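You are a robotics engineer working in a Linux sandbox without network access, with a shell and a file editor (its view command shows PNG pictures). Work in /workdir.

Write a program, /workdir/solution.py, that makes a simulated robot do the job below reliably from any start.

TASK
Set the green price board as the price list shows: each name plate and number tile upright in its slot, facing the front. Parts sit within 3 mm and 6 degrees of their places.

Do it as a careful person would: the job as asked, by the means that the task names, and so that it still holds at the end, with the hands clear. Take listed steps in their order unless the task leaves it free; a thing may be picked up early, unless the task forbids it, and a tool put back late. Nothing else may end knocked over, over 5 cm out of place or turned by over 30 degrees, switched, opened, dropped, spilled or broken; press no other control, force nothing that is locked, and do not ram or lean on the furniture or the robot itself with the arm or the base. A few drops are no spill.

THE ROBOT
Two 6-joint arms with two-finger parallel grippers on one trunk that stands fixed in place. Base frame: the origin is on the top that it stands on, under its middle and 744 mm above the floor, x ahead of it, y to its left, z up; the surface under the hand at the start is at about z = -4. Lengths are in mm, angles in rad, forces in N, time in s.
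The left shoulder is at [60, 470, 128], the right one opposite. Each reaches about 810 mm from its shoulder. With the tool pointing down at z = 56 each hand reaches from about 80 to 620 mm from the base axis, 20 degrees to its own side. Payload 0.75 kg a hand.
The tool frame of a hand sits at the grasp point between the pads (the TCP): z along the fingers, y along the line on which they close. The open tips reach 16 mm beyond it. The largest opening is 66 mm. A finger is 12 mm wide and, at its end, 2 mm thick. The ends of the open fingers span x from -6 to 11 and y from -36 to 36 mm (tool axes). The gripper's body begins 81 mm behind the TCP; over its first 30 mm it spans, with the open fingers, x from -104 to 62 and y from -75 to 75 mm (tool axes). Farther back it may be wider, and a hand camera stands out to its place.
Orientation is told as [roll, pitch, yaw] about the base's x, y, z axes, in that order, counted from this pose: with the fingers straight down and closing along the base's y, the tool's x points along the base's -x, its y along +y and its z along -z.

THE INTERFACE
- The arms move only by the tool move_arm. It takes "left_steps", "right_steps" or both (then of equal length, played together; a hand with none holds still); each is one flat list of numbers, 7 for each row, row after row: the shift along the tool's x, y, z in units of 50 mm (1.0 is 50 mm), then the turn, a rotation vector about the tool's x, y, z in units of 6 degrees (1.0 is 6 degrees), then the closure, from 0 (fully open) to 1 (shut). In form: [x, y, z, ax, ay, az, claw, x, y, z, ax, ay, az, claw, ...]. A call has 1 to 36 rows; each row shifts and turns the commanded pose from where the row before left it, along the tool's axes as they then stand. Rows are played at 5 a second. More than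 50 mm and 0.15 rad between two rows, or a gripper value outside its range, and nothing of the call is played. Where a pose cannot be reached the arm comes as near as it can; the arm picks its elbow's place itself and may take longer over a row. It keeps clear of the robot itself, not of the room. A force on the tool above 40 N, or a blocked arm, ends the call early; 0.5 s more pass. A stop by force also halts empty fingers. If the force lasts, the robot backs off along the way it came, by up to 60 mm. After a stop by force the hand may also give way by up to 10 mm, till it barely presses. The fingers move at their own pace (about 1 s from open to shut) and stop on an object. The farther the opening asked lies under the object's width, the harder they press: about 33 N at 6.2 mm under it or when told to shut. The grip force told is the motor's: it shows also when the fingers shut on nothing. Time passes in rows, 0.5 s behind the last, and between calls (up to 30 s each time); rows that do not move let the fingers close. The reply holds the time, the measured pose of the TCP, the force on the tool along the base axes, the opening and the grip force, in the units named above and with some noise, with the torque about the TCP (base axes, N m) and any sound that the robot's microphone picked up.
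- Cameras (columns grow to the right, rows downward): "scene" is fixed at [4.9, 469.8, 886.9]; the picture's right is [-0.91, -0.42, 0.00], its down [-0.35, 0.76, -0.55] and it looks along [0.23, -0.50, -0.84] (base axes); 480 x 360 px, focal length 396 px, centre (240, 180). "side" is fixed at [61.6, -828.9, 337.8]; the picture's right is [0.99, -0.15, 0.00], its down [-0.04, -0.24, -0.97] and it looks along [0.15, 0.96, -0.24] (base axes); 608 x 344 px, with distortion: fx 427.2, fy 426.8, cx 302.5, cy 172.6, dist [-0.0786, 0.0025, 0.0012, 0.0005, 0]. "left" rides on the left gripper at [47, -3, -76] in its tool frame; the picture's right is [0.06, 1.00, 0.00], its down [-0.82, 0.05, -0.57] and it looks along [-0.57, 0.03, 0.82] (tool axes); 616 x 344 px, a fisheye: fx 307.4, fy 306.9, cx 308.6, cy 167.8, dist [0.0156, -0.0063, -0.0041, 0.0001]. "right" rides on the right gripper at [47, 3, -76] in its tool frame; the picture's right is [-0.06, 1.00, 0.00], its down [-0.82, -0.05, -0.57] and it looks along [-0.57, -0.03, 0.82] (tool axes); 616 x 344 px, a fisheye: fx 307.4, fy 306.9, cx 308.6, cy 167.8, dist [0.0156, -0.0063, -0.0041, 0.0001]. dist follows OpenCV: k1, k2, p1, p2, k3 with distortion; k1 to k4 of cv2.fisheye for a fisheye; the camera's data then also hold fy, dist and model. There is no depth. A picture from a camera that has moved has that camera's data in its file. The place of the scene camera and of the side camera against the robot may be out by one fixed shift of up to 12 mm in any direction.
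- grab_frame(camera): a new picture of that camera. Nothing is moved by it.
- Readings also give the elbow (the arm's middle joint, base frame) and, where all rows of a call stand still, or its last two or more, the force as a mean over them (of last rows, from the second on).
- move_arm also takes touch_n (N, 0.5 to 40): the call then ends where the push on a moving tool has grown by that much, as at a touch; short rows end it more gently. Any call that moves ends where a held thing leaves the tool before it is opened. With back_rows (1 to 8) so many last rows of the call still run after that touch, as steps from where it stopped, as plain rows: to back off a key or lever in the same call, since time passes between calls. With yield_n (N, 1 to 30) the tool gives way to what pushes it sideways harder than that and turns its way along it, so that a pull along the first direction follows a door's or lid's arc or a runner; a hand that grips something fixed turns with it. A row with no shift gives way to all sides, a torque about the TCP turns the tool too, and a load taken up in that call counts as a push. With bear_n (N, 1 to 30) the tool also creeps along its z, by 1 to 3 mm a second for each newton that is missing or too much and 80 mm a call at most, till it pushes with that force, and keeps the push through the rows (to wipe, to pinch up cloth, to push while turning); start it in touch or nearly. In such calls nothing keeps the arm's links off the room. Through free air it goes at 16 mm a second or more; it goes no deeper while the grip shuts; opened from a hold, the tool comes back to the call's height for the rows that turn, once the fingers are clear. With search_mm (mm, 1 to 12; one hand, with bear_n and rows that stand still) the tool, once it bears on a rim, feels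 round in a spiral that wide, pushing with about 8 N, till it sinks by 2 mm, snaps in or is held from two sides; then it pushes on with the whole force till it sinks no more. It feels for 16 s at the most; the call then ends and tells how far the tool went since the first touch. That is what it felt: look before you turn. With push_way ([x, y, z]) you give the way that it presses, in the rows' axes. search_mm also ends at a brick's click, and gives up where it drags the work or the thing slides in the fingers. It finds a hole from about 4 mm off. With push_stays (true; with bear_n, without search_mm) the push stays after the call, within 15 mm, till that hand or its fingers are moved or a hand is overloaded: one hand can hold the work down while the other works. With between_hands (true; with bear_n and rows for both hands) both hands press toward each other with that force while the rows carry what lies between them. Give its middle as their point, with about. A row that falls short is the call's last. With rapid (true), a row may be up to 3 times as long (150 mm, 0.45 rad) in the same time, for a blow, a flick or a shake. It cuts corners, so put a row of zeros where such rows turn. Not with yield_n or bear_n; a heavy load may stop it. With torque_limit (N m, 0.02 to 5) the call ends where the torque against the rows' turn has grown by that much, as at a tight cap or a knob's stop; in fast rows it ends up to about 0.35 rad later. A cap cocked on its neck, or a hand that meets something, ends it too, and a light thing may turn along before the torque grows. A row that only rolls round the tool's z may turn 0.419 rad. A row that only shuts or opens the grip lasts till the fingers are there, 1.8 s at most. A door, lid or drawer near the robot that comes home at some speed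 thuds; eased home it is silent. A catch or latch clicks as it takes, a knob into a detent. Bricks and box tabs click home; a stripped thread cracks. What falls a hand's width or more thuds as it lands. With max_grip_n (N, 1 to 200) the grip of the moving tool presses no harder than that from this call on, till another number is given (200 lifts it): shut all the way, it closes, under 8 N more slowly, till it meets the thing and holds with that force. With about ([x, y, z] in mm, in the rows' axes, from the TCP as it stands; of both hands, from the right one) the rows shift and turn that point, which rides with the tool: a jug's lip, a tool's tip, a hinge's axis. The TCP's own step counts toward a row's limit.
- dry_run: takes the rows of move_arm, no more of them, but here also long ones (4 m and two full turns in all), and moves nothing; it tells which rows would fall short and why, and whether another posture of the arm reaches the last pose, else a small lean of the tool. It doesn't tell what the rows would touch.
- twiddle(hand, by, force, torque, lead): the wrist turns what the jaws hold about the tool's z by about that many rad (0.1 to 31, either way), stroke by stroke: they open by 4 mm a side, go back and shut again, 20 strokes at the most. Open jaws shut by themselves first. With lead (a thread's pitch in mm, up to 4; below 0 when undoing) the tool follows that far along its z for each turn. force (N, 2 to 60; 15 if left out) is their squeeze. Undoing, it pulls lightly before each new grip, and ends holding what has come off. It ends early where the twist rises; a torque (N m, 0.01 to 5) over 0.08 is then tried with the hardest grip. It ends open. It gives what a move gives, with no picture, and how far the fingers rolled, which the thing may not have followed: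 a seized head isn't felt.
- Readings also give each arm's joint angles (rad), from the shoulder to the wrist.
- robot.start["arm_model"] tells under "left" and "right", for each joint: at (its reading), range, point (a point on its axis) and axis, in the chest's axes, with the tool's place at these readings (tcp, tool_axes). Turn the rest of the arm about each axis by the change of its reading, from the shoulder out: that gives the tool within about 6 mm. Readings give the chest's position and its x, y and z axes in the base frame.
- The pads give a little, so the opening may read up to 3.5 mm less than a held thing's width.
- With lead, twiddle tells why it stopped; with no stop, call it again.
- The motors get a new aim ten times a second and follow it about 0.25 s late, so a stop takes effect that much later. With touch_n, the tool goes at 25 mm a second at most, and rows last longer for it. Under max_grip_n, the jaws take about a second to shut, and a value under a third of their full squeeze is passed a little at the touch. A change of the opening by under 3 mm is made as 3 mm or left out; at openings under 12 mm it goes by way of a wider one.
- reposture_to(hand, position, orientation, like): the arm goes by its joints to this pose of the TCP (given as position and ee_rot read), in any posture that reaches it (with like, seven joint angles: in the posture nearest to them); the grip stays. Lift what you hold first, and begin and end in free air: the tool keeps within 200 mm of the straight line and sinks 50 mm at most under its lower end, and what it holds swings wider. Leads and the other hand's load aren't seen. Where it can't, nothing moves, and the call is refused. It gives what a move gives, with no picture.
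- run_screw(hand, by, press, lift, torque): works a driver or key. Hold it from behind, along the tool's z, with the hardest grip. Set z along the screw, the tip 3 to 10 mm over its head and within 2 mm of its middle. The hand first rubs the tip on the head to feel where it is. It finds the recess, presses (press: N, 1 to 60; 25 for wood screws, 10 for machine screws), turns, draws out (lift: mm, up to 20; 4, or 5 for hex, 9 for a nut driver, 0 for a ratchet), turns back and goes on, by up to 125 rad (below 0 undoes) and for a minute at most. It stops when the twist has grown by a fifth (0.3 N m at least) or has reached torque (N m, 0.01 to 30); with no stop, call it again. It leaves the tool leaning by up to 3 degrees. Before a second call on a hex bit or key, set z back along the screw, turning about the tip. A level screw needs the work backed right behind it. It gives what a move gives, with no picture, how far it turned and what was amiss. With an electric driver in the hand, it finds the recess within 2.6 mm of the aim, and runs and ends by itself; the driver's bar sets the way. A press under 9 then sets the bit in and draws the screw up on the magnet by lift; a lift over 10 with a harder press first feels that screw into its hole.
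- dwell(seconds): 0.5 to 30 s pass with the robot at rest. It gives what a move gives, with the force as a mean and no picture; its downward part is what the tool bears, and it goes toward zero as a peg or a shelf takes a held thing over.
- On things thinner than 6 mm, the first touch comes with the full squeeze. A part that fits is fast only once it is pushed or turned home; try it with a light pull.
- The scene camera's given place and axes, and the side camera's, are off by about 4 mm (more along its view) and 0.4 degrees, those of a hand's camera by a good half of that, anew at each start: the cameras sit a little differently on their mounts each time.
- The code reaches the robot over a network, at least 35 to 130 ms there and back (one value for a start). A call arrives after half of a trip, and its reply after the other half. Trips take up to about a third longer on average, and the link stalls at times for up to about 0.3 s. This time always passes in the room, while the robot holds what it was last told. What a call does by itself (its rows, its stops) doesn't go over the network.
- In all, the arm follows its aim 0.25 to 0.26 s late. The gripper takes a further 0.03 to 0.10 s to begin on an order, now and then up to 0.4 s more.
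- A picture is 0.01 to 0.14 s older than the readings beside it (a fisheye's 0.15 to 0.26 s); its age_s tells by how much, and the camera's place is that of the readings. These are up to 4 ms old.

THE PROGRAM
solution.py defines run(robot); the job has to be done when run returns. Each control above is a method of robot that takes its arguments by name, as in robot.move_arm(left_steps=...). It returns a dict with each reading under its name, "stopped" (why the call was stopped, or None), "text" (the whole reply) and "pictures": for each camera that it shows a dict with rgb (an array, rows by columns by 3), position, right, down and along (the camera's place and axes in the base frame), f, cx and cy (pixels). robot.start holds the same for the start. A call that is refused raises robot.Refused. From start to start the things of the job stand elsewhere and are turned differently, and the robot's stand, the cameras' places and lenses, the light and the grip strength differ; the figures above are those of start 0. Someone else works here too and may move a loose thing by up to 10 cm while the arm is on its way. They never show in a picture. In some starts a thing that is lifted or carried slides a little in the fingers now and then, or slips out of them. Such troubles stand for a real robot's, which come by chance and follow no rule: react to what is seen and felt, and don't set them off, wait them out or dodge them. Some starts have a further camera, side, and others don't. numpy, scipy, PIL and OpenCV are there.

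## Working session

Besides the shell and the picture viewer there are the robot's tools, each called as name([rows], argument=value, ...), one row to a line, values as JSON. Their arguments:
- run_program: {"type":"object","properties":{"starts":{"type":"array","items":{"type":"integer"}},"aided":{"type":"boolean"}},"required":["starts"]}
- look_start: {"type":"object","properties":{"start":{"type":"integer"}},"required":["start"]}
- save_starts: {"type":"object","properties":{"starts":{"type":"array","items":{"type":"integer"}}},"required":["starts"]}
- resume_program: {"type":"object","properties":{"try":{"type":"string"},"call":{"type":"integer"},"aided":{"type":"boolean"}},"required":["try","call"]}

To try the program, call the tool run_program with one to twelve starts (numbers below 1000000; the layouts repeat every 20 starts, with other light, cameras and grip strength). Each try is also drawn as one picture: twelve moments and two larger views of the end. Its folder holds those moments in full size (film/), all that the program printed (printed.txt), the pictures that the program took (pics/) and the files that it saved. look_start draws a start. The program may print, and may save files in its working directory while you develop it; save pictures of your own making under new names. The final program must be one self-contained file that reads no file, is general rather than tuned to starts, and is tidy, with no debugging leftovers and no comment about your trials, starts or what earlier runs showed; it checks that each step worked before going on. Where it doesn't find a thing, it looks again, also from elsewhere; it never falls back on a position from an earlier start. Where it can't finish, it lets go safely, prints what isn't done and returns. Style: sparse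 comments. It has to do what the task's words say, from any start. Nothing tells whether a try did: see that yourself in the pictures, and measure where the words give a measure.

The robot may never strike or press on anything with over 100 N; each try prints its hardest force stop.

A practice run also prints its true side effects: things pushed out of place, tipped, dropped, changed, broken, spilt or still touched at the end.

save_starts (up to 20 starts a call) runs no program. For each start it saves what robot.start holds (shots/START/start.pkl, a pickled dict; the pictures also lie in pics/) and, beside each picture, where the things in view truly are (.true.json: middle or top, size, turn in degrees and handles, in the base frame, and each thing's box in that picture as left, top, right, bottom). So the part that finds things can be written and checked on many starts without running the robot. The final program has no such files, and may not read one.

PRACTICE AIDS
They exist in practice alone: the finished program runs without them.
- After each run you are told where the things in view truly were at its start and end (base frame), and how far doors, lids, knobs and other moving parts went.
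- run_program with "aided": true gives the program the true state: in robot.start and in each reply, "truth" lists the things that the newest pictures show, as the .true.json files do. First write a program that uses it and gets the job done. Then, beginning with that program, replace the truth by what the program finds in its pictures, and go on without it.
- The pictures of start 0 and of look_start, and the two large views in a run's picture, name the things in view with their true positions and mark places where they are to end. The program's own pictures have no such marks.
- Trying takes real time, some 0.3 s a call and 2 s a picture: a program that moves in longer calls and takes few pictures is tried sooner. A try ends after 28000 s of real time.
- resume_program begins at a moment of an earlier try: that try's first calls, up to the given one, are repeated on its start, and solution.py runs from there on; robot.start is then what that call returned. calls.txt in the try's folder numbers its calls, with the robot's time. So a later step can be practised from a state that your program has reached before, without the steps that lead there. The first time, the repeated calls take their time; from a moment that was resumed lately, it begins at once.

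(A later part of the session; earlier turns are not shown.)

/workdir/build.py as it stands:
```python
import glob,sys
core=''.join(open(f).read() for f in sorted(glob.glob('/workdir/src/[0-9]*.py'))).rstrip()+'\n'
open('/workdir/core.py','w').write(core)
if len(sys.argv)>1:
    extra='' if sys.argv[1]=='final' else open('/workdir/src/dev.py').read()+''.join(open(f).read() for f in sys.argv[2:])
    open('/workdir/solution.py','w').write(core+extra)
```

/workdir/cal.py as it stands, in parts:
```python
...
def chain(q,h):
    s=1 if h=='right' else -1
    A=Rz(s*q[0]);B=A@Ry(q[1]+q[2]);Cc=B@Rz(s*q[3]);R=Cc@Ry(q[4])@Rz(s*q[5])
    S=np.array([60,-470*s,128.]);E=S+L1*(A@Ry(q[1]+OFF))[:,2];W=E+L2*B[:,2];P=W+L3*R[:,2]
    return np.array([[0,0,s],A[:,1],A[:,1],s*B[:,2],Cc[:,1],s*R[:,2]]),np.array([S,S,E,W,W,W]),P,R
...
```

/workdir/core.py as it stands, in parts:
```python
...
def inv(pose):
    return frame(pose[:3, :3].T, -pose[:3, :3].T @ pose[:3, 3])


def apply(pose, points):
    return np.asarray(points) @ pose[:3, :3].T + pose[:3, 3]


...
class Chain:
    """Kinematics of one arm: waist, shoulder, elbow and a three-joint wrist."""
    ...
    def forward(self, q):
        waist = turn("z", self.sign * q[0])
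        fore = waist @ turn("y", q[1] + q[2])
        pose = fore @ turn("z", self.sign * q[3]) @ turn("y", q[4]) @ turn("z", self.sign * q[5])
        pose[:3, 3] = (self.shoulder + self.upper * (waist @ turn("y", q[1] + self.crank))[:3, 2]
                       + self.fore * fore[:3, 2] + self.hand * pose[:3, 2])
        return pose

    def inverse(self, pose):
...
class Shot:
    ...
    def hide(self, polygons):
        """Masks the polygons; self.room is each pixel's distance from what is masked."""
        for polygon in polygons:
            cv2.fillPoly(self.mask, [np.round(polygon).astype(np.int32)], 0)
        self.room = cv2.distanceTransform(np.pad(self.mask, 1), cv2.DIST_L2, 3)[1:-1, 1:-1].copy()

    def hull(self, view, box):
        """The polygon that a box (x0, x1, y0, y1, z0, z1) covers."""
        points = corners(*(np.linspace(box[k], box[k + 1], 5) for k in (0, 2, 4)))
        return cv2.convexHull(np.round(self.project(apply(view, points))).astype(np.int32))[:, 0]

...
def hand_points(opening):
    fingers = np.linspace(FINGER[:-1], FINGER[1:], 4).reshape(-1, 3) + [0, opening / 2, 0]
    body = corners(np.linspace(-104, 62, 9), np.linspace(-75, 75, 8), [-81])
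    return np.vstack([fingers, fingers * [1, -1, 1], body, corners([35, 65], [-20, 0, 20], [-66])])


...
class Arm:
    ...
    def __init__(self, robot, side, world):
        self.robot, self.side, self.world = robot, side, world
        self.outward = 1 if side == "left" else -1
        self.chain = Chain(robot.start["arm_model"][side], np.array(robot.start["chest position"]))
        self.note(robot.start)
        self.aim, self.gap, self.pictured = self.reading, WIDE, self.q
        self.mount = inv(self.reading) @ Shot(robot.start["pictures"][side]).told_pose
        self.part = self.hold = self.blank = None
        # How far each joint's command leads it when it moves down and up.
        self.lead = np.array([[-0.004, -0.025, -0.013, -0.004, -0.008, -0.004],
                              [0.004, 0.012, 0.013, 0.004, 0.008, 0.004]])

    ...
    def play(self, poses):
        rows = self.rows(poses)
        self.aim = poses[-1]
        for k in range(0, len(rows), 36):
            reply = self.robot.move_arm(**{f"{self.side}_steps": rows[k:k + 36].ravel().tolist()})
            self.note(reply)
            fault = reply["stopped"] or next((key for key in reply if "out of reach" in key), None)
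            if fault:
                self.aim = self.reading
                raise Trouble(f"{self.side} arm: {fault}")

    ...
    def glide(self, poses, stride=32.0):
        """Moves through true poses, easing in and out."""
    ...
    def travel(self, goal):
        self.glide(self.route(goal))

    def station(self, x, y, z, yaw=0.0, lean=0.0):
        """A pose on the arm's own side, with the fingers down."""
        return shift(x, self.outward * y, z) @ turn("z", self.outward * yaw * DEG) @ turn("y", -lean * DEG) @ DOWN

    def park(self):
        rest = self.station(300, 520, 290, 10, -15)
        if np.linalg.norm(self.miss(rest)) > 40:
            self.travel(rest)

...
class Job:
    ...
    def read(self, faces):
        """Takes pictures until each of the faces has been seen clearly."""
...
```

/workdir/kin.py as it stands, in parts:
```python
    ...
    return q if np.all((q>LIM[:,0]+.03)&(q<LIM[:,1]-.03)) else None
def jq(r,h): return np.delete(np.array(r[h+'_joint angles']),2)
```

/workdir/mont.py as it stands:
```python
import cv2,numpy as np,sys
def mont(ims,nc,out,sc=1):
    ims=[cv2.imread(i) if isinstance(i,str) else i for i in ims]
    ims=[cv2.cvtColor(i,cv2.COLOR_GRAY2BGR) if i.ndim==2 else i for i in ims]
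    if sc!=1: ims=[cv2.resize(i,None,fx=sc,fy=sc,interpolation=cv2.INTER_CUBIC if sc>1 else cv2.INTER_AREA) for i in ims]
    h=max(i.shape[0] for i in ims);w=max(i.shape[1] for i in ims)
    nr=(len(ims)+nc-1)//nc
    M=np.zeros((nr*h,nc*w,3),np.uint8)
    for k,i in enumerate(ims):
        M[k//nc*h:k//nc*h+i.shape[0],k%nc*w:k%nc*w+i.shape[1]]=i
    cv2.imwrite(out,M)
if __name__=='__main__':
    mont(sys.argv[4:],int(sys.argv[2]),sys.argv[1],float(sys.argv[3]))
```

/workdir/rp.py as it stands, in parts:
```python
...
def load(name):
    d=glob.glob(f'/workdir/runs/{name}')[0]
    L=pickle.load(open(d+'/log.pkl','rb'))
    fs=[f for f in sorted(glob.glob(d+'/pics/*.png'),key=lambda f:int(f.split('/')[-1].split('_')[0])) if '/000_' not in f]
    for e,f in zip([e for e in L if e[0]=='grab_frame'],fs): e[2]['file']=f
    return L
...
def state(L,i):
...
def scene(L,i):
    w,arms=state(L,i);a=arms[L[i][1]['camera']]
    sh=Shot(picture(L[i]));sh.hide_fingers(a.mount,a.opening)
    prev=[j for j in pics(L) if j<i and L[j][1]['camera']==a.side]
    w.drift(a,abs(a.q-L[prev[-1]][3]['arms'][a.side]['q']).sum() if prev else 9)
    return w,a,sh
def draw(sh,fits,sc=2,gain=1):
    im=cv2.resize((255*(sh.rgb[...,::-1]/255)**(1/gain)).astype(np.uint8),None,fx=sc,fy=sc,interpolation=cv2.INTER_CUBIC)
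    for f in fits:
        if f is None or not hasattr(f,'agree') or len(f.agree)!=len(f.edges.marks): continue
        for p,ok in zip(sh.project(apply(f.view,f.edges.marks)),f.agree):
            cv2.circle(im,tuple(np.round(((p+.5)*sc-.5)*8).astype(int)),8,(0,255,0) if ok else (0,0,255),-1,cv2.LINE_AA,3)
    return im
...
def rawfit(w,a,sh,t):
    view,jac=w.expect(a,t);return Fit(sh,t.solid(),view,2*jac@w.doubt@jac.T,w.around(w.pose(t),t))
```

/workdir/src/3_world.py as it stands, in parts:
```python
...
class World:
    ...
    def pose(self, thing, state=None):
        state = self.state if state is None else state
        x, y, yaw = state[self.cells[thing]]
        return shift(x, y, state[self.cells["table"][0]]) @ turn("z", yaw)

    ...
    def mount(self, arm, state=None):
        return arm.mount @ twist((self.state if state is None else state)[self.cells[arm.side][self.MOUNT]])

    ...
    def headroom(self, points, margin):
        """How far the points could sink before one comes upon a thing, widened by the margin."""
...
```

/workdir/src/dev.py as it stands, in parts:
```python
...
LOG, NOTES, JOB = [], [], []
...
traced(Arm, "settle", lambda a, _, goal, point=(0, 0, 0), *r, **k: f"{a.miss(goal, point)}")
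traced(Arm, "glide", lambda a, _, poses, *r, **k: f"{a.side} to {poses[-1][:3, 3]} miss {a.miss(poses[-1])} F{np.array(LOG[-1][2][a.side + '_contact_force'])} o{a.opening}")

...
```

run_program(starts=[1,3,6,15], aided=true)

```text
start 1: the program ran to its end; ended at 370 s after 245 calls; force stops 0; side effects: pb tile11 is still touched; picture: runs/008_start1/film.png
truly, at the start (base frame, mm): price board middle [268.0, 47.0, 52.0], turned -109.0 degrees; kiwi name plate middle [379.0, 380.0, 55.0], turned -78.0 degrees; number zero tile middle [93.0, -187.0, 25.0], turned -84.0 degrees; number seven tile middle [190.0, -222.0, 45.0], turned -84.0 degrees; number five tile middle [149.0, -273.0, 35.0], turned -84.0 degrees; avocado name plate middle [244.0, 351.0, 25.0], turned -78.0 degrees; number one tile middle [103.0, -278.0, 25.0], turned -84.0 degrees; number four tile middle [144.0, -228.0, 35.0], turned -84.0 degrees; number eight tile middle [195.0, -268.0, 45.0], turned -84.0 degrees; lime name plate middle [289.0, 360.0, 35.0], turned -78.0 degrees; number zero tile middle [98.0, -233.0, 25.0], turned -84.0 degrees; number five tile middle [154.0, -319.0, 35.0], turned -84.0 degrees; number nine tile middle [200.0, -314.0, 45.0], turned -84.0 degrees; number six tile middle [184.0, -177.0, 45.0], turned -84.0 degrees; price list middle [512.0, -39.0, 125.0], turned -95.0 degrees; number three tile middle [139.0, -182.0, 35.0], turned -84.0 degrees
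truly, at the end (base frame, mm): price board middle [268.0, 47.0, 52.0], turned -109.0 degrees; kiwi name plate middle [379.0, 380.0, 55.0], turned -78.0 degrees; number zero tile middle [211.0, 34.0, 30.0], turned -108.0 degrees; number seven tile middle [193.0, -18.0, 30.0], turned -109.0 degrees; number five tile middle [179.0, -62.0, 36.0], turned -109.0 degrees; avocado name plate middle [244.0, 351.0, 25.0], turned -78.0 degrees; number one tile middle [259.0, 18.0, 62.0], turned -108.0 degrees; number four tile middle [241.0, -35.0, 62.0], turned -109.0 degrees; number eight tile middle [228.0, -75.0, 62.0], turned -109.0 degrees; lime name plate middle [289.0, 360.0, 35.0], turned -78.0 degrees; number zero tile middle [307.0, 3.0, 94.0], turned -109.0 degrees; number five tile middle [288.0, -51.0, 94.0], turned -109.0 degrees; number nine tile middle [274.0, -93.0, 155.0], turned -109.0 degrees; number six tile middle [184.0, -177.0, 45.0], turned -84.0 degrees; number three tile middle [139.0, -182.0, 35.0], turned -84.0 degrees; price list middle [512.0, -39.0, 125.0], turned -95.0 degrees
les.slots[s], B[t])
    ~~~~~~~~^^^^^^^^^^^^^^^^^^^^^^^^
  File "solution.py", line 1099, in move
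    self.put(arm, target)
    ~~~~~~~~^^^^^^^^^^^^^
  File "solution.py", line 1080, in put
    self.look(arm, slot.thing, True)
    ~~~~~~~~~^^^^^^^^^^^^^^^^^^^^^^^
  File "solution.py", line 1054, in look
    raise Trouble(f"the {thing.name} is not where it was")
<run_path>.Trouble: the price board is not where it was

calls 246 cpu 27

start 3: the program ran to its end; ended at 462 s after 328 calls; force stops 0; side effects: pb limes is still touched; picture: runs/008_start3/film.png
truly, at the start (base frame, mm): price board middle [261.0, 46.0, 52.0], turned -87.0 degrees; kiwi name plate middle [303.0, 318.0, 55.0], turned -113.0 degrees; number zero tile middle [327.0, -186.0, 25.0], turned -101.0 degrees; number seven tile middle [408.0, -249.0, 45.0], turned -101.0 degrees; number five tile middle [354.0, -285.0, 35.0], turned -101.0 degrees; avocado name plate middle [176.0, 372.0, 25.0], turned -113.0 degrees; number one tile middle [309.0, -276.0, 25.0], turned -101.0 degrees; number four tile middle [363.0, -240.0, 35.0], turned -101.0 degrees; number eight tile middle [399.0, -294.0, 45.0], turned -101.0 degrees; lime name plate middle [218.0, 354.0, 35.0], turned -113.0 degrees; number zero tile middle [318.0, -231.0, 25.0], turned -101.0 degrees; number five tile middle [345.0, -330.0, 35.0], turned -101.0 degrees; number nine tile middle [390.0, -339.0, 45.0], turned -101.0 degrees; number six tile middle [417.0, -203.0, 45.0], turned -101.0 degrees; number three tile middle [372.0, -195.0, 35.0], turned -101.0 degrees; price list middle [527.0, 115.0, 125.0], turned -92.0 degrees
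truly, at the end (base frame, mm): price board middle [261.0, 46.0, 52.0], turned -87.0 degrees; kiwi name plate middle [206.0, 128.0, 30.0], turned -86.0 degrees; number zero tile middle [213.0, 12.0, 30.0], turned -86.0 degrees; number seven tile middle [216.0, -43.0, 30.0], turned -87.0 degrees; number five tile middle [219.0, -85.0, 30.0], turned -87.0 degrees; avocado name plate middle [255.0, 132.0, 62.0], turned -86.0 degrees; number one tile middle [263.0, 16.0, 62.0], turned -86.0 degrees; number four tile middle [266.0, -40.0, 62.0], turned -86.0 degrees; number eight tile middle [268.0, -82.0, 62.0], turned -87.0 degrees; lime name plate middle [302.0, 132.0, 164.0], turned -87.0 degrees; number zero tile middle [312.0, 19.0, 94.0], turned -87.0 degrees; number five tile middle [315.0, -37.0, 94.0], turned -87.0 degrees; number nine tile middle [318.0, -79.0, 94.0], turned -86.0 degrees; price list middle [527.0, 115.0, 125.0], turned -92.0 degrees; lemon name plate middle [260.0, 336.0, 45.0], turned -113.0 degrees; plate holder middle [239.0, 345.0, 16.0], turned -113.0 degrees
es.slots[s], B[t])
    ~~~~~~~~^^^^^^^^^^^^^^^^^^^^^^^^^
  File "solution.py", line 1099, in move
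    self.put(arm, target)
    ~~~~~~~~^^^^^^^^^^^^^
  File "solution.py", line 1080, in put
    self.look(arm, slot.thing, True)
    ~~~~~~~~~^^^^^^^^^^^^^^^^^^^^^^^
  File "solution.py", line 1054, in look
    raise Trouble(f"the {thing.name} is not where it was")
<run_path>.Trouble: the price board is not where it was

calls 329 cpu 33

start 6: the program ran to its end; ended at 379 s after 261 calls; force stops 0; side effects: pb tile11 is still touched; picture: runs/008_start6/film.png
truly, at the start (base frame, mm): price board middle [401.0, 8.0, 52.0], turned -88.0 degrees; kiwi name plate middle [327.0, 356.0, 55.0], turned -49.0 degrees; number zero tile middle [304.0, -276.0, 25.0], turned -71.0 degrees; number seven tile middle [406.0, -289.0, 45.0], turned -71.0 degrees; number five tile middle [378.0, -348.0, 35.0], turned -71.0 degrees; avocado name plate middle [222.0, 267.0, 25.0], turned -49.0 degrees; number one tile middle [335.0, -363.0, 25.0], turned -71.0 degrees; number four tile middle [363.0, -305.0, 35.0], turned -71.0 degrees; number eight tile middle [421.0, -333.0, 45.0], turned -71.0 degrees; lime name plate middle [257.0, 297.0, 35.0], turned -49.0 degrees; number zero tile middle [319.0, -320.0, 25.0], turned -71.0 degrees; number five tile middle [393.0, -391.0, 35.0], turned -71.0 degrees; number nine tile middle [437.0, -376.0, 45.0], turned -71.0 degrees; number two tile middle [350.0, -407.0, 25.0], turned -71.0 degrees; number six tile middle [391.0, -246.0, 45.0], turned -71.0 degrees; tile holder middle [370.0, -326.0, 11.0], turned -71.0 degrees
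truly, at the end (base frame, mm): price board middle [401.0, 8.0, 52.0], turned -88.0 degrees; kiwi name plate middle [327.0, 356.0, 55.0], turned -49.0 degrees; number zero tile middle [353.0, -23.0, 30.0], turned -88.0 degrees; number seven tile middle [355.0, -79.0, 30.0], turned -88.0 degrees; number five tile middle [356.0, -125.0, 36.0], turned -88.0 degrees; avocado name plate middle [222.0, 267.0, 25.0], turned -49.0 degrees; number one tile middle [403.0, -21.0, 62.0], turned -88.0 degrees; number four tile middle [404.0, -78.0, 62.0], turned -88.0 degrees; number eight tile middle [405.0, -119.0, 62.0], turned -88.0 degrees; lime name plate middle [257.0, 297.0, 35.0], turned -49.0 degrees; number zero tile middle [452.0, -20.0, 94.0], turned -88.0 degrees; number five tile middle [454.0, -76.0, 94.0], turned -88.0 degrees; number nine tile middle [456.0, -120.0, 159.0], turned -88.0 degrees; number six tile middle [391.0, -246.0, 45.0], turned -71.0 degrees; number three tile middle [348.0, -261.0, 35.0], turned -71.0 degrees; tile holder middle [370.0, -326.0, 11.0], turned -71.0 degrees
les.slots[s], B[t])
    ~~~~~~~~^^^^^^^^^^^^^^^^^^^^^^^^
  File "solution.py", line 1099, in move
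    self.put(arm, target)
    ~~~~~~~~^^^^^^^^^^^^^
  File "solution.py", line 1080, in put
    self.look(arm, slot.thing, True)
    ~~~~~~~~~^^^^^^^^^^^^^^^^^^^^^^^
  File "solution.py", line 1054, in look
    raise Trouble(f"the {thing.name} is not where it was")
<run_path>.Trouble: the price board is not where it was

calls 262 cpu 29

start 15: the program ran to its end; ended at 99 s after 52 calls; force stops 1, the hardest at 42 N; side effects: pb tile0 is still touched; pb board is still touched; picture: runs/008_start15/film.png
truly, at the start (base frame, mm): price board middle [304.0, 65.0, 56.0], turned 93.0 degrees; kiwi name plate middle [362.0, 368.0, 59.0], turned -88.0 degrees; number zero tile middle [223.0, -179.0, 29.0], turned -94.0 degrees; number seven tile middle [312.0, -231.0, 49.0], turned -94.0 degrees; number five tile middle [263.0, -274.0, 39.0], turned -94.0 degrees; avocado name plate middle [224.0, 363.0, 29.0], turned -88.0 degrees; number one tile middle [217.0, -271.0, 29.0], turned -94.0 degrees; number four tile middle [266.0, -228.0, 39.0], turned -94.0 degrees; number eight tile middle [309.0, -277.0, 49.0], turned -94.0 degrees; lime name plate middle [270.0, 365.0, 39.0], turned -88.0 degrees; number zero tile middle [220.0, -225.0, 29.0], turned -94.0 degrees; number five tile middle [260.0, -320.0, 39.0], turned -94.0 degrees; number nine tile middle [306.0, -323.0, 49.0], turned -94.0 degrees; number six tile middle [315.0, -185.0, 49.0], turned -94.0 degrees; number three tile middle [269.0, -182.0, 39.0], turned -94.0 degrees; price list middle [498.0, 42.0, 128.0], turned -89.0 degrees
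truly, at the end (base frame, mm): price board middle [304.0, 65.0, 56.0], turned 93.0 degrees; kiwi name plate middle [362.0, 368.0, 59.0], turned -88.0 degrees; number zero tile middle [222.0, -179.0, 29.0], turned -93.0 degrees; number seven tile middle [312.0, -231.0, 49.0], turned -94.0 degrees; number five tile middle [263.0, -274.0, 39.0], turned -94.0 degrees; avocado name plate middle [224.0, 363.0, 29.0], turned -88.0 degrees; number one tile middle [217.0, -271.0, 29.0], turned -94.0 degrees; number four tile middle [266.0, -228.0, 39.0], turned -94.0 degrees; number eight tile middle [309.0, -277.0, 49.0], turned -94.0 degrees; lime name plate middle [270.0, 365.0, 39.0], turned -88.0 degrees; number zero tile middle [220.0, -225.0, 29.0], turned -94.0 degrees; number five tile middle [260.0, -320.0, 39.0], turned -94.0 degrees; number nine tile middle [306.0, -323.0, 49.0], turned -94.0 degrees; number three tile middle [269.0, -182.0, 39.0], turned -94.0 degrees; number six tile middle [315.0, -185.0, 49.0], turned -94.0 degrees; tile holder middle [264.0, -251.0, 15.0], turned -94.0 degrees
arm.set_gap(0.0)
    ~~~~~~~~~~~^^^^^
  File "solution.py", line 779, in set_gap
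    self.play([self.aim] * 2)
    ~~~~~~~~~^^^^^^^^^^^^^^^^
  File "solution.py", line 767, in play
    raise Trouble(f"{self.side} arm: {fault}")
<run_path>.Trouble: right arm: stopped in row 1 (right hand): the force on the tool passed its limit at 42 N (the readings are from after the stop); the commanded pose is now the measured one

calls 53 cpu 13
```

```bash
cd /workdir && for s in 1 6; do awk '/MOVE 6 3/,/MOVE 2 5/' runs/008_start$s/notes.txt | tail -12 | sed 's/right //; s/price //'; done; python3 - <<'E'
from rp import *
import re
ims=[]
for s in (1,3,6):
    N=open(f'runs/008_start{s}/notes.txt').read().split('MOVE')[1:]
    print(s,[re.findall(r'settle.*\n.*glide.*miss \[(.*?)\]',n)[-1].split() for n in N[:-1]])
    L=load(f'008_start{s}');w,a,sh=scene(L,len(L)-1);sh.hide([sh.hull(inv(w.mount(a)) @ a.hold, a.part.box + [-2, 2, -1, 1, 0, 0, 0])]);f=rawfit(w,a,sh,w.board);print(f.quality,f.support);ims.append(draw(sh,[f],1.5,1.4))
ims.append(cv2.resize(cv2.imread(sorted(glob.glob('runs/008_start15/film/*'))[-1]),(688,516)))
mont(ims,2,'v/m.png')
E
```

```text
[102] glide to [178.5 -57.2 123.4] miss [-1.4  0.6  1.5] F[-0.9 -3.8 -0.9] o5.0
[103] track board q0.89 s298 [ 266.6   43.7 -109.2] z-7.2
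[104] glide to [178.6 -57.1  75.4] miss [-1.4  1.  -0.1] F[0.4 0.5 1.9] o5.0
[105] settle [-0.1  0.1  1.8]
[106] track board q0.90 s255 [ 266.7   43.7 -109.2] z-7.2
[108] settle [ 0.4  0.1 -0.3]
[109] glide to [178.7 -57.1  61.3] miss [ 0.1 -0.4 -4. ] F[-0.6 -2.2  9.9] o5.0
[110] track board q0.89 s238 [ 266.6   43.7 -109.2] z-7.2
[112] track board q0.81 s309 [ 266.6   43.6 -109.2] z-7.2
[113] glide to [178.7 -56.7 100.5] miss [1.6 2.6 7.8] F[ 0.1 -0.1 -1.6] o17.9
[114] track board q0.85 s404 [ 266.7   43.7 -109.2] z-7.2
[114] MOVE 2 5
[103] glide to [ 357.1 -118.8  122.7] miss [0.6 3.  3.7] F[-0.4 -1.2  1.7] o4.9
[104] track board q0.90 s329 [403.6   6.1 -88.3] z-7.6
[105] glide to [ 357.2 -118.7   74.7] miss [-1.4 -1.9 -1.5] F[0.2 0.3 1.6] o4.9
[109] settle [ 1.7  0.7 -0.9]
[110] track board q0.90 s278 [403.6   6.1 -88.3] z-7.6
[114] settle [ 0.3 -1.   2.1]
[115] glide to [ 357.3 -118.7   60.8] miss [-0.3 -1.6 -4.7] F[ 0.6 -1.8 14.6] o4.9
[116] track board q0.91 s255 [403.6   6.1 -88.3] z-7.6
[118] track board q0.80 s299 [403.6   6.2 -88.3] z-7.6
[119] glide to [ 357.3 -117.9  100.5] miss [ 1.2 -0.1  1. ] F[ 0.5  0.  -2.9] o17.9
[120] track board q0.83 s395 [403.7   6.2 -88.3] z-7.6
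[120] MOVE 2 5
1 [['0.6', '-1.', '-3.7'], ['0.6', '0.3', '-0.6'], ['0.1', '-0.4', '-4.'], ['0.5', '0.4', '-1.6'], ['-0.5', '-0.5', '-4.5'], ['0.1', '-0.2', '-0.3'], ['-0.3', '0.5', '-1.6'], ['-0.3', '0.1', '-0.4']]
0.5311604826379724 185.19968971087516
3 [['-0.5', '0.1', '-6.5'], ['0.2', '-0.3', '0.1'], ['0.5', '-0.2', '-3.8'], ['0.5', '0.3', '0.6'], ['-0.4', '-1.1', '-4.'], ['-0.3', '-1.', '-3.5'], ['0.4', '0.2', '-1.5'], ['0.4', '0.2', '-0.6'], ['-0.3', '0.3', '-0.9'], ['-0.2', '-0.1', '-1.8'], ['0.8', '-0.6', '-2.9']]
0.48573030966006986 110.33810413960548
6 [['-0.5', '-0.6', '-3.9'], ['-0.3', '0.1', '-0.6'], ['-0.3', '-1.6', '-4.7'], ['0.', '0.4', '-3.7'], ['-0.4', '-0.4', '-4.1'], ['-0.2', '-0.5', '-4.6'], ['-0.9', '-0.2', '-3.8'], ['0.3', '-0.2', '-3.3']]
0.6128220073282419 175.99565094016936
```

View /workdir/v/m.png

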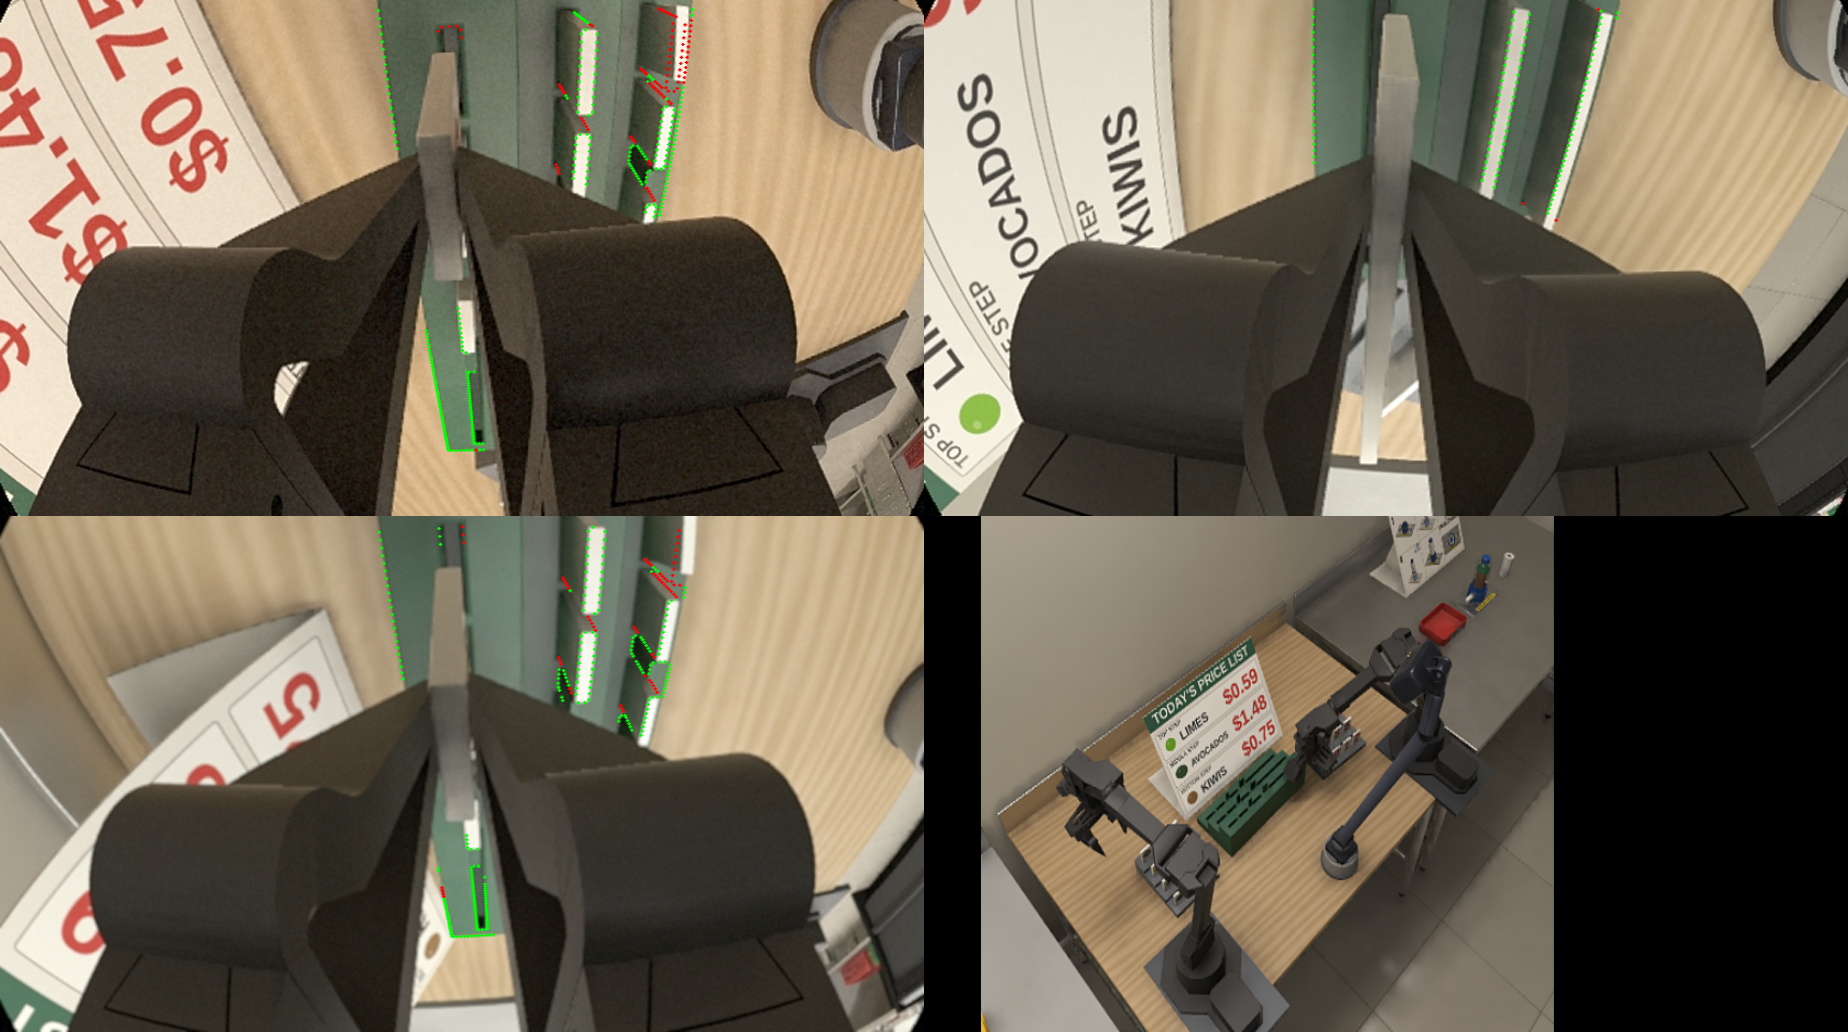

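```bash
cd /workdir && cat > fr.py <<'E'
from rp import *
rows=[]
for r,name in enumerate(sys.argv[1:]):
    L=load(name)
    for i,e in enumerate(L[:-1]):
        if e[0]!='move_arm' or e[2]['stopped']: continue
        h=list(e[1])[0].split('_')[0];ch=Chain(L[0][2]['arm_model'][h],np.array(L[0][2]['chest position']))
        a,b=e[3]['arms'][h],L[i+1][3]['arms'][h]
        if len(e[1][h+'_steps'])>=36*7: continue
        rows.append((r*2+(h=='right'),i,ch.inverse(a['aim']),a['q'],b['q'],ch.load(b['q']),np.linalg.norm(e[2][h+'_contact_force']),b['part'],np.delete(e[2][h+'_joint angles'],2)))
g=np.array([r[0] for r in rows]);c,q0,q1,ld=[np.array([r[k] for r in rows]) for k in(2,3,4,5)];F=np.array([r[6] for r in rows])
pickle.dump(rows,open('fr.pkl','wb'))
ims=[];cols=[(0,0,255),(255,0,0),(0,160,0),(0,160,255),(200,0,200),(160,160,0),(0,0,0),(120,120,120)]
for j in range(6):
    im=np.full((450,620,3),255,np.uint8);sc=[.012,.07,.03,.015,.02,.012][j];x=ld[:,j] if j in(1,2,3,4) else q1[:,j]
    for k in np.flatnonzero(F<6):
        d=q1[k,j]-q0[k,j]
        if abs(d)>.003: cv2.drawMarker(im,(int(10+600*(x[k]-x.min())/np.ptp(x)),int(225-225*(c[k,j]-q1[k,j])/sc)),cols[g[k]%8],cv2.MARKER_CROSS if d>0 else cv2.MARKER_SQUARE,6 if d>0 else 3)
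    cv2.line(im,(0,225),(620,225),(0,0,0));cv2.putText(im,f'j{j} +-{sc} x {x.min():.2f}..{x.max():.2f}',(5,15),0,.5,(0,0,0));ims.append(im)
mont(ims,3,'v/m.png')
E
python3 fr.py 007_start0 008_start1 008_start3 008_start6; python3 - <<'E'
import pickle,numpy as np
np.set_printoptions(suppress=True,precision=1,linewidth=170)
R=[r for r in pickle.load(open('/workdir/fr.pkl','rb')) if r[0]==7 and 103<=r[1]<=115]
for r in R: print(r[1],(r[2]-R[2][4])*1e3,(r[4]-R[2][4])*1e3)
E
```

```text
103 [  3.  -44.7 -73.9  -4.3 121.1  16.7] [  0.2 -51.8 -76.8 -14.7 130.7  13.2]
105 [ -2.2   6.2  -0.6  13.  -10.4  -1.6] [-0.5 -0.2 -9.4 -0.4 -3.8  8.3]
106 [-2.2  6.2  5.3 13.   4.9 -5.2] [0. 0. 0. 0. 0. 0.]
107 [ -2.7   6.2 -11.3  13.    4.9   8.2] [-0.4  0.4  0.   1.2  3.4 14. ]
108 [ -2.7 -19.5 -14.8  10.   -7.4  -0.5] [ 0.2 -0.6 -7.3 -3.6 -2.7  9.3]
109 [ -3.3 -19.5   1.9  16.1   4.1  -5. ] [-1.2 -0.8 -6.9  2.9 10.7  7.2]
111 [ -3.3  10.3  15.7  12.4 -20.9  -8.2] [ -1.8  -0.8  11.7   2.4 -14.9  -3.8]
112 [ -3.3  15.   -0.6   8.9 -22.3   2.5] [ -2.2   8.7   6.5  -5.9 -15.7   4.3]
113 [  1.6 -15.   -0.6  16.6 -22.3   2.5] [ -1.1   8.8   6.6   1.9 -20.1   4.8]
114 [  1.6 -20.   -0.6  13.6 -17.9   2.5] [ -0.7   8.8   6.6   1.9 -20.1   5.2]
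115 [  1.6  21.9  24.4  11.5 -48.1  -2.1] [ -0.1   9.1  14.5   1.1 -36.8   4.5]
```

View /workdir/v/m.png

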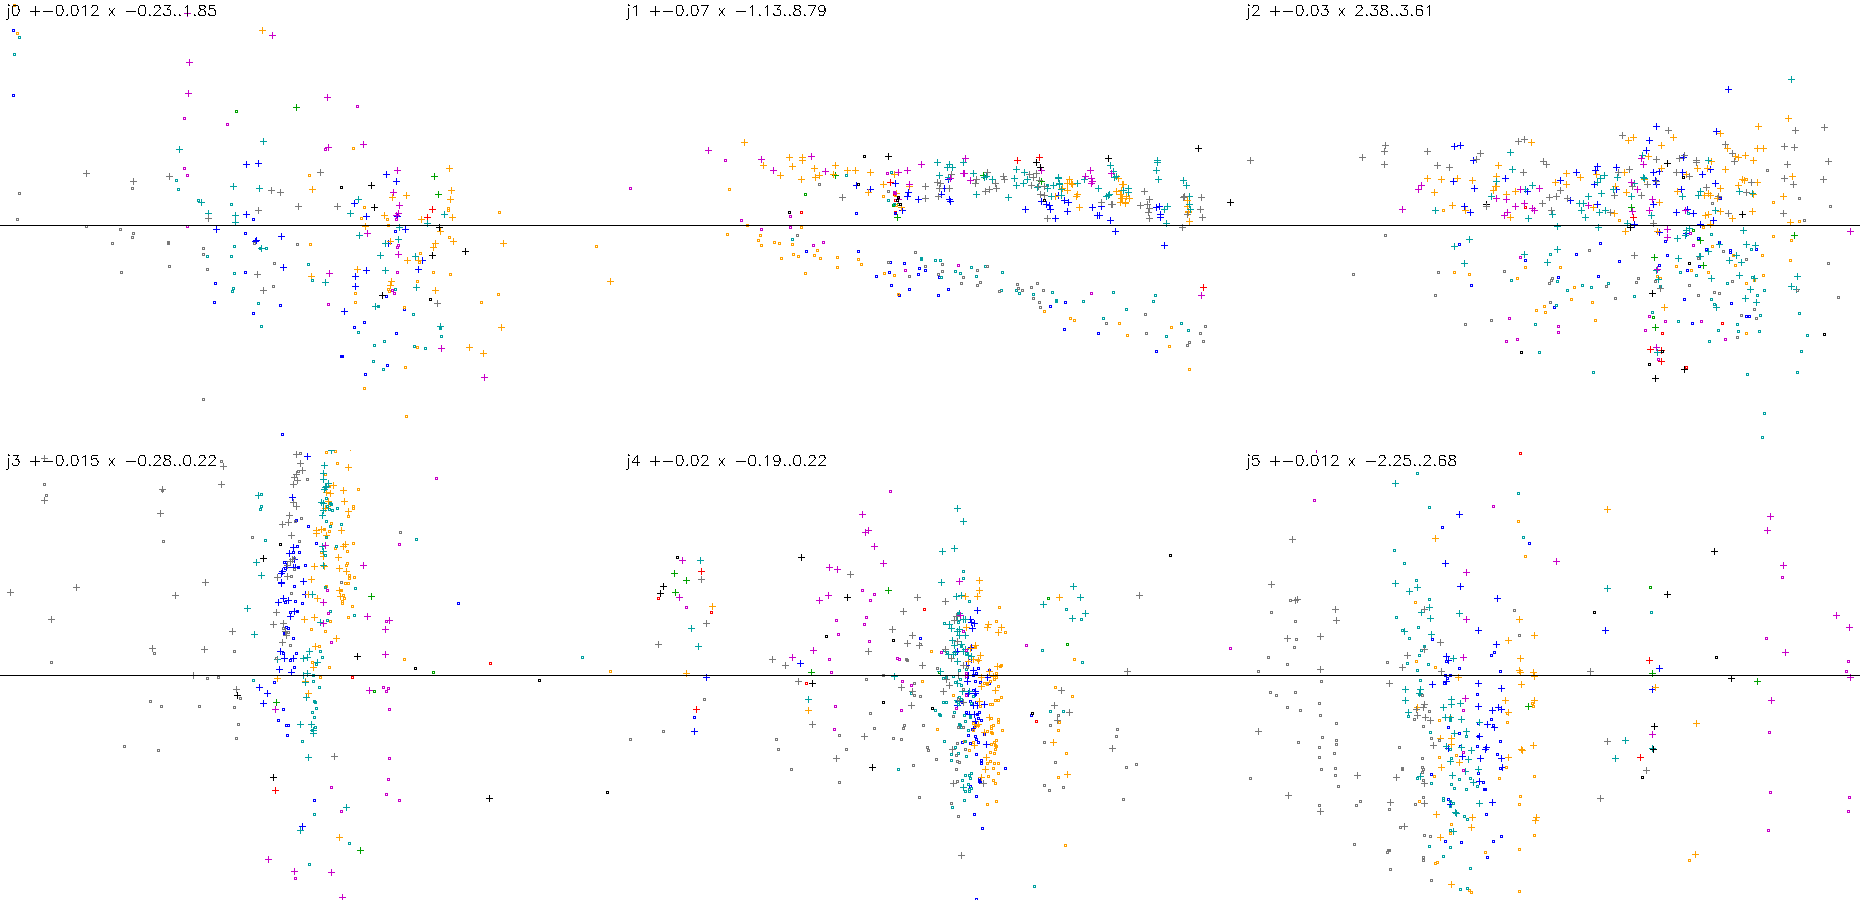

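```bash
cd /workdir && cat > src/x2.py <<'E'


def dev_main(job):
    a = job.arms[1]
    job.arms[0].park()
    a.travel(a.station(300, 100, 200, -90, 5))
    c0 = a.chain.inverse(a.aim); out = []
    def go(tag, seq):
        a.play([a.chain.forward(c0 + np.array(d) * 1e-3) for d in seq])
        r = LOG[-1][2]
        out.append(f"{tag} {np.array(seq[-1]) * np.ones(6)} {(a.q - c0) * 1e3} {(np.delete(r['right_joint angles'], 2) - c0) * 1e3}")
    for d in list(range(2, 25, 2)) + list(range(22, -1, -2)):
        go("ramp", [d, d])
    for k in range(3):
        go("jump", [30, 30]); go("jump", [0, 0])
    for k in range(3):
        go("slow", list(np.linspace(0, 30, 9)) + [30]); go("slow", list(np.linspace(30, 0, 9)) + [0])
    for j in (1, 2, 5):
        for k in range(2):
            go("one", [np.eye(6)[j] * 20] * 2); go("one", [0, 0])
    open("o.txt", "w").write("\n".join(out))
E
python3 build.py dev src/x2.py
```

```text
(no output)
```

run_program(starts=[6], aided=true)

```text
start 6: the program ran to its end; ended at 68 s after 50 calls; force stops 0; side effects: none; picture: runs/009_start6/film.png
truly, at the start (base frame, mm): price board middle [401.0, 8.0, 52.0], turned -88.0 degrees; kiwi name plate middle [327.0, 356.0, 55.0], turned -49.0 degrees; number zero tile middle [304.0, -276.0, 25.0], turned -71.0 degrees; number seven tile middle [406.0, -289.0, 45.0], turned -71.0 degrees; number five tile middle [378.0, -348.0, 35.0], turned -71.0 degrees; avocado name plate middle [222.0, 267.0, 25.0], turned -49.0 degrees; number one tile middle [335.0, -363.0, 25.0], turned -71.0 degrees; number four tile middle [363.0, -305.0, 35.0], turned -71.0 degrees; number eight tile middle [421.0, -333.0, 45.0], turned -71.0 degrees; lime name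 plate middle [257.0, 297.0, 35.0], turned -49.0 degrees; number zero tile middle [319.0, -320.0, 25.0], turned -71.0 degrees; number five tile middle [393.0, -391.0, 35.0], turned -71.0 degrees; number nine tile middle [437.0, -376.0, 45.0], turned -71.0 degrees; number two tile middle [350.0, -407.0, 25.0], turned -71.0 degrees; number six tile middle [391.0, -246.0, 45.0], turned -71.0 degrees; tile holder middle [370.0, -326.0, 11.0], turned -71.0 degrees
truly, at the end (base frame, mm): price board middle [401.0, 8.0, 52.0], turned -88.0 degrees; kiwi name plate middle [327.0, 356.0, 55.0], turned -49.0 degrees; number zero tile middle [304.0, -276.0, 25.0], turned -71.0 degrees; number seven tile middle [406.0, -289.0, 45.0], turned -71.0 degrees; number five tile middle [378.0, -348.0, 35.0], turned -71.0 degrees; avocado name plate middle [222.0, 267.0, 25.0], turned -49.0 degrees; number one tile middle [335.0, -363.0, 25.0], turned -71.0 degrees; number four tile middle [363.0, -305.0, 35.0], turned -71.0 degrees; number eight tile middle [421.0, -333.0, 45.0], turned -71.0 degrees; lime name plate middle [257.0, 297.0, 35.0], turned -49.0 degrees; number zero tile middle [319.0, -320.0, 25.0], turned -71.0 degrees; number five tile middle [393.0, -391.0, 35.0], turned -71.0 degrees; number nine tile middle [437.0, -376.0, 45.0], turned -71.0 degrees; number six tile middle [391.0, -246.0, 45.0], turned -71.0 degrees; number three tile middle [348.0, -261.0, 35.0], turned -71.0 degrees; tile holder middle [370.0, -326.0, 11.0], turned -71.0 degrees
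calls 51 cpu 0
```

```bash
cd /workdir && python3 - <<'E'
import re
for l in open('runs/009_start6/o.txt'):
    v=[float(x) for x in re.findall(r'-?\d+\.?\d*',l)];print(l.split()[0],'%2.0f'%max(v[:6]),'|',*['%3.0f'%x for x in v[6:12]],'|',*['%3.0f'%x for x in v[12:]])
E
```

```text
ramp  2 |   6  -4  -4 -14   3   9 |   6  -4  -5 -15   5   8
ramp  4 |   6   0  -3  -8   4   8 |   6   0  -3  -9   5  10
ramp  6 |   8   1   3  -8   4  11 |   9   0   4  -9   4  12
ramp  8 |  13   3   5  -9   3  16 |  13   3   5  -9   5  17
ramp 10 |  13   8   2  -4   8  16 |  13   7   5  -4   7  17
ramp 12 |  14   8  12  -4   6  19 |  14   8  11  -4   9  19
ramp 14 |  15  12  10   1  15  19 |  16  12  11   1  14  19
ramp 16 |  15  13  10   2  16  18 |  16  12  12   1  14  19
ramp 18 |  20  11  15   1  14  23 |  21  12  14   1  14  24
ramp 20 |  20  12  19   7  14  22 |  21  12  19   6  14  24
ramp 22 |  22  19  20   9  21  24 |  21  19  19   8  23  26
ramp 24 |  24  19  23   9  21  27 |  25  21  21   8  23  27
ramp 22 |  24  19  23   9  21  27 |  25  19  21   8  23  27
ramp 20 |  24  20  22   8  19  26 |  25  21  21   8  21  27
ramp 18 |  24  20  21   8  20  26 |  25  19  21   8  21  27
ramp 16 |  22  20  18   8  21  24 |  21  19  19   8  21  24
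ramp 14 |  21  20  18   3  18  23 |  21  19  19   1  19  24
ramp 12 |  20  20  15   2  19  24 |  20  19  16   1  19  24
ramp 10 |  19  20  16  -0  13  23 |  20  19  16  -1  12  22
ramp  8 |  17  20  16  -4  13  20 |  18  19  16  -4  12  20
ramp  6 |  13  20  13  -4   5  18 |  14  19  12  -4   7  17
ramp  4 |  11  20  12  -4   6  16 |  11  19  12  -4   5  15
ramp  2 |  10  19   8  -9   5  15 |  11  19   7  -9   7  15
ramp  0 |   7  20   6  -9   5   3 |   7  19   7  -9   4   3
jump 30 |  32  26  23  13  24  33 |  32  26  23  12  25  33
jump  0 |   6  26  12  -9   2   6 |   6  26  12  -9   2   6
jump 30 |  33  25  35  12  20  33 |  32  26  35  12  21  33
jump  0 |   6  25  17  -9   1   5 |   7  26  16  -9   4   6
jump 30 |  35  25  25  12  26  34 |  35  26  24  13  26  34
jump  0 |   9  25  17  -9   2   9 |   9  24  18  -9   2  10
slow 30 |  29  24  23  17  24  30 |  30  24  23  17  25  29
slow  0 |   5  25   7 -10   4   5 |   6  24   7 -11   5   5
slow 30 |  31  28  20  16  30  31 |  32  29  19  15  31  31
slow  0 |   9  29   5 -11  10   8 |   9  29   5 -11  11  10
slow 30 |  35  29  20  14  28  36 |  35  29  21  13  30  36
slow  0 |   7  30   2 -12  12   9 |   7  29   4 -13  11   8
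one 20 |   7  29   1 -14   9   6 |   7  29   2 -15  11   8
one  0 |   6  28  -1 -15  10   8 |   6  28  -0 -15  11   6
one 20 |   6  27   1 -15   5   8 |   6  28  -0 -15   5   6
one  0 |   6  27   1 -15   5   8 |   6  28  -0 -15   7   6
one 20 |   6  28   5 -14   6   8 |   6  28   5 -15   7   6
one  0 |   6  28   5 -14   6   8 |   6  28   5 -15   7   6
one 20 |   5  26  13 -13   4   6 |   6  26  14 -13   4   5
one  0 |   5  26   5 -12   4   6 |   6  26   5 -13   4   5
one 20 |   5  27   4 -12   5  20 |   6  26   5 -13   4  20
one  0 |   4  26   1 -12   5   4 |   6  26   2 -13   7   5
one 20 |   5  26   0 -14   7  18 |   6  26   2 -15   7  19
one  0 |   5  27  -0 -13   7   8 |   6  26   2 -15   7   8
```

```bash
cd /workdir
tail -9 runs/008_start15/notes.txt | cut -c1-140; grep -c dry_run runs/008_*/notes.txt; grep -h "fall short" runs/008_*/notes.txt | head -3; python3 - <<'E'
from rp import *
L=load('008_start15');w,A=state(L,len(L)-3);a=A['right'];T=a.pose();print(T)
P=hand_points(22);h=np.array([w.headroom(apply(T,p[None]),0) for p in P]);k=np.argsort(h+99*(P[:,2]>-60))[:4];print(P[k],h[k])
print('board corner in tool',apply(inv(T)@w.pose(w.board),[[-162,25,90],[-162,75,90],[-140,50,90]]))
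ims=[]
for s in(1,3,6,15):
    F=pickle.load(open(f'runs/008_start{s}/faces.pkl','rb'));L=load(f'008_start{s}')
    print(s,open(f'runs/008_start{s}/notes.txt').read().split('MOVE')[0].count('dry_run'),[min(c for _,c in g) for g in F])
    M=np.zeros((480,900,3),np.uint8)
    def put(im,x,y): M[y:y+im.shape[0],x:x+im.shape[1]]=im[...,::-1]
    for k,(im,c) in enumerate(F[0]): put(im,[0,460,560,660][k%4],k//4*100)
    for k,(im,c) in enumerate(F[1]): put(im[:,:224],k*225,322)
    for k,(im,c) in enumerate(F[2]): put(im,k*70,402)
    ims.append(M)
mont(ims,2,'v/m.png')
E
```

```text
[41] MOVE 0 1
[42] dry_run ['every row is in reach: ']
[43] glide right to [ 220.2 -175.6  121.3] miss [ 3.2 -1.1 -0.4] F[-2.1 -3.8 -0.8] o65.6
[44] track right tile holder q0.97 s232 [ 260.2 -256.1  -94.3] z-5.4
[45] glide right to [ 220.2 -175.4   74.2] miss [-1.2  1.2 -1. ] F[-0.4  0.9  2.1] o22.0
[46] track right tile holder q0.95 s214 [ 260.2 -256.   -94.3] z-5.4
[47] glide right to [ 220.1 -175.3   46.2] miss [ 3.1 -3.3 -5.2] F[-1.5 -7.3 16.9] o22.0
[51] settle [ 2.1 -3.5 -4.5]
[52] move_arm ['stopped: stopped in row 1 (right hand): the force on the tool passed its limit at 42 N (the readings are from after the stop
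runs/008_start1/notes.txt:15
runs/008_start15/notes.txt:7
runs/008_start3/notes.txt:21
runs/008_start6/notes.txt:16
[290] dry_run ["left hand would fall short: row 1 (row 1: the arm would meet the robot's body; short by 5.0 mm and 0.017 rad; another posture of the arm reaches the last pose)"]
[314] dry_run ['left hand would fall short: row 1, 2, 3, 4 (row 1: joint 6 at its end (1 is at the shoulder); short by 244.0 mm and 2.199 rad; another posture of the arm reaches the last pose)']
[[  -0.05   -1.     -0.03  218.07]
 [  -0.87    0.06   -0.48 -171.81]
 [   0.48    0.01   -0.88   50.99]
 [   0.      0.      0.      1.  ]]
[[-104.    -53.57  -81.  ]
 [-104.    -32.14  -81.  ]
 [-104.    -10.71  -81.  ]
 [ -83.25  -53.57  -81.  ]] [-13.32 -13.2  -13.07  -3.28]
board corner in tool [[-47.46 -60.78 -65.02]
 [-43.23 -11.03 -62.35]
 [-64.51 -33.7  -74.26]]
1 6 [np.float64(1.52836031673973), np.float64(1.1015684411550002), np.float64(1.3075477412791623)]
3 7 [np.float64(1.297402881564798), np.float64(1.4722062587581424), np.float64(1.3666275611063359)]
6 7 [np.float64(1.6209005102625673), np.float64(1.3261653032138352), np.float64(1.3580551224569772)]
15 6 [np.float64(1.5442469043669695), np.float64(1.3267128260298968), np.float64(1.4013154197680795)]
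```

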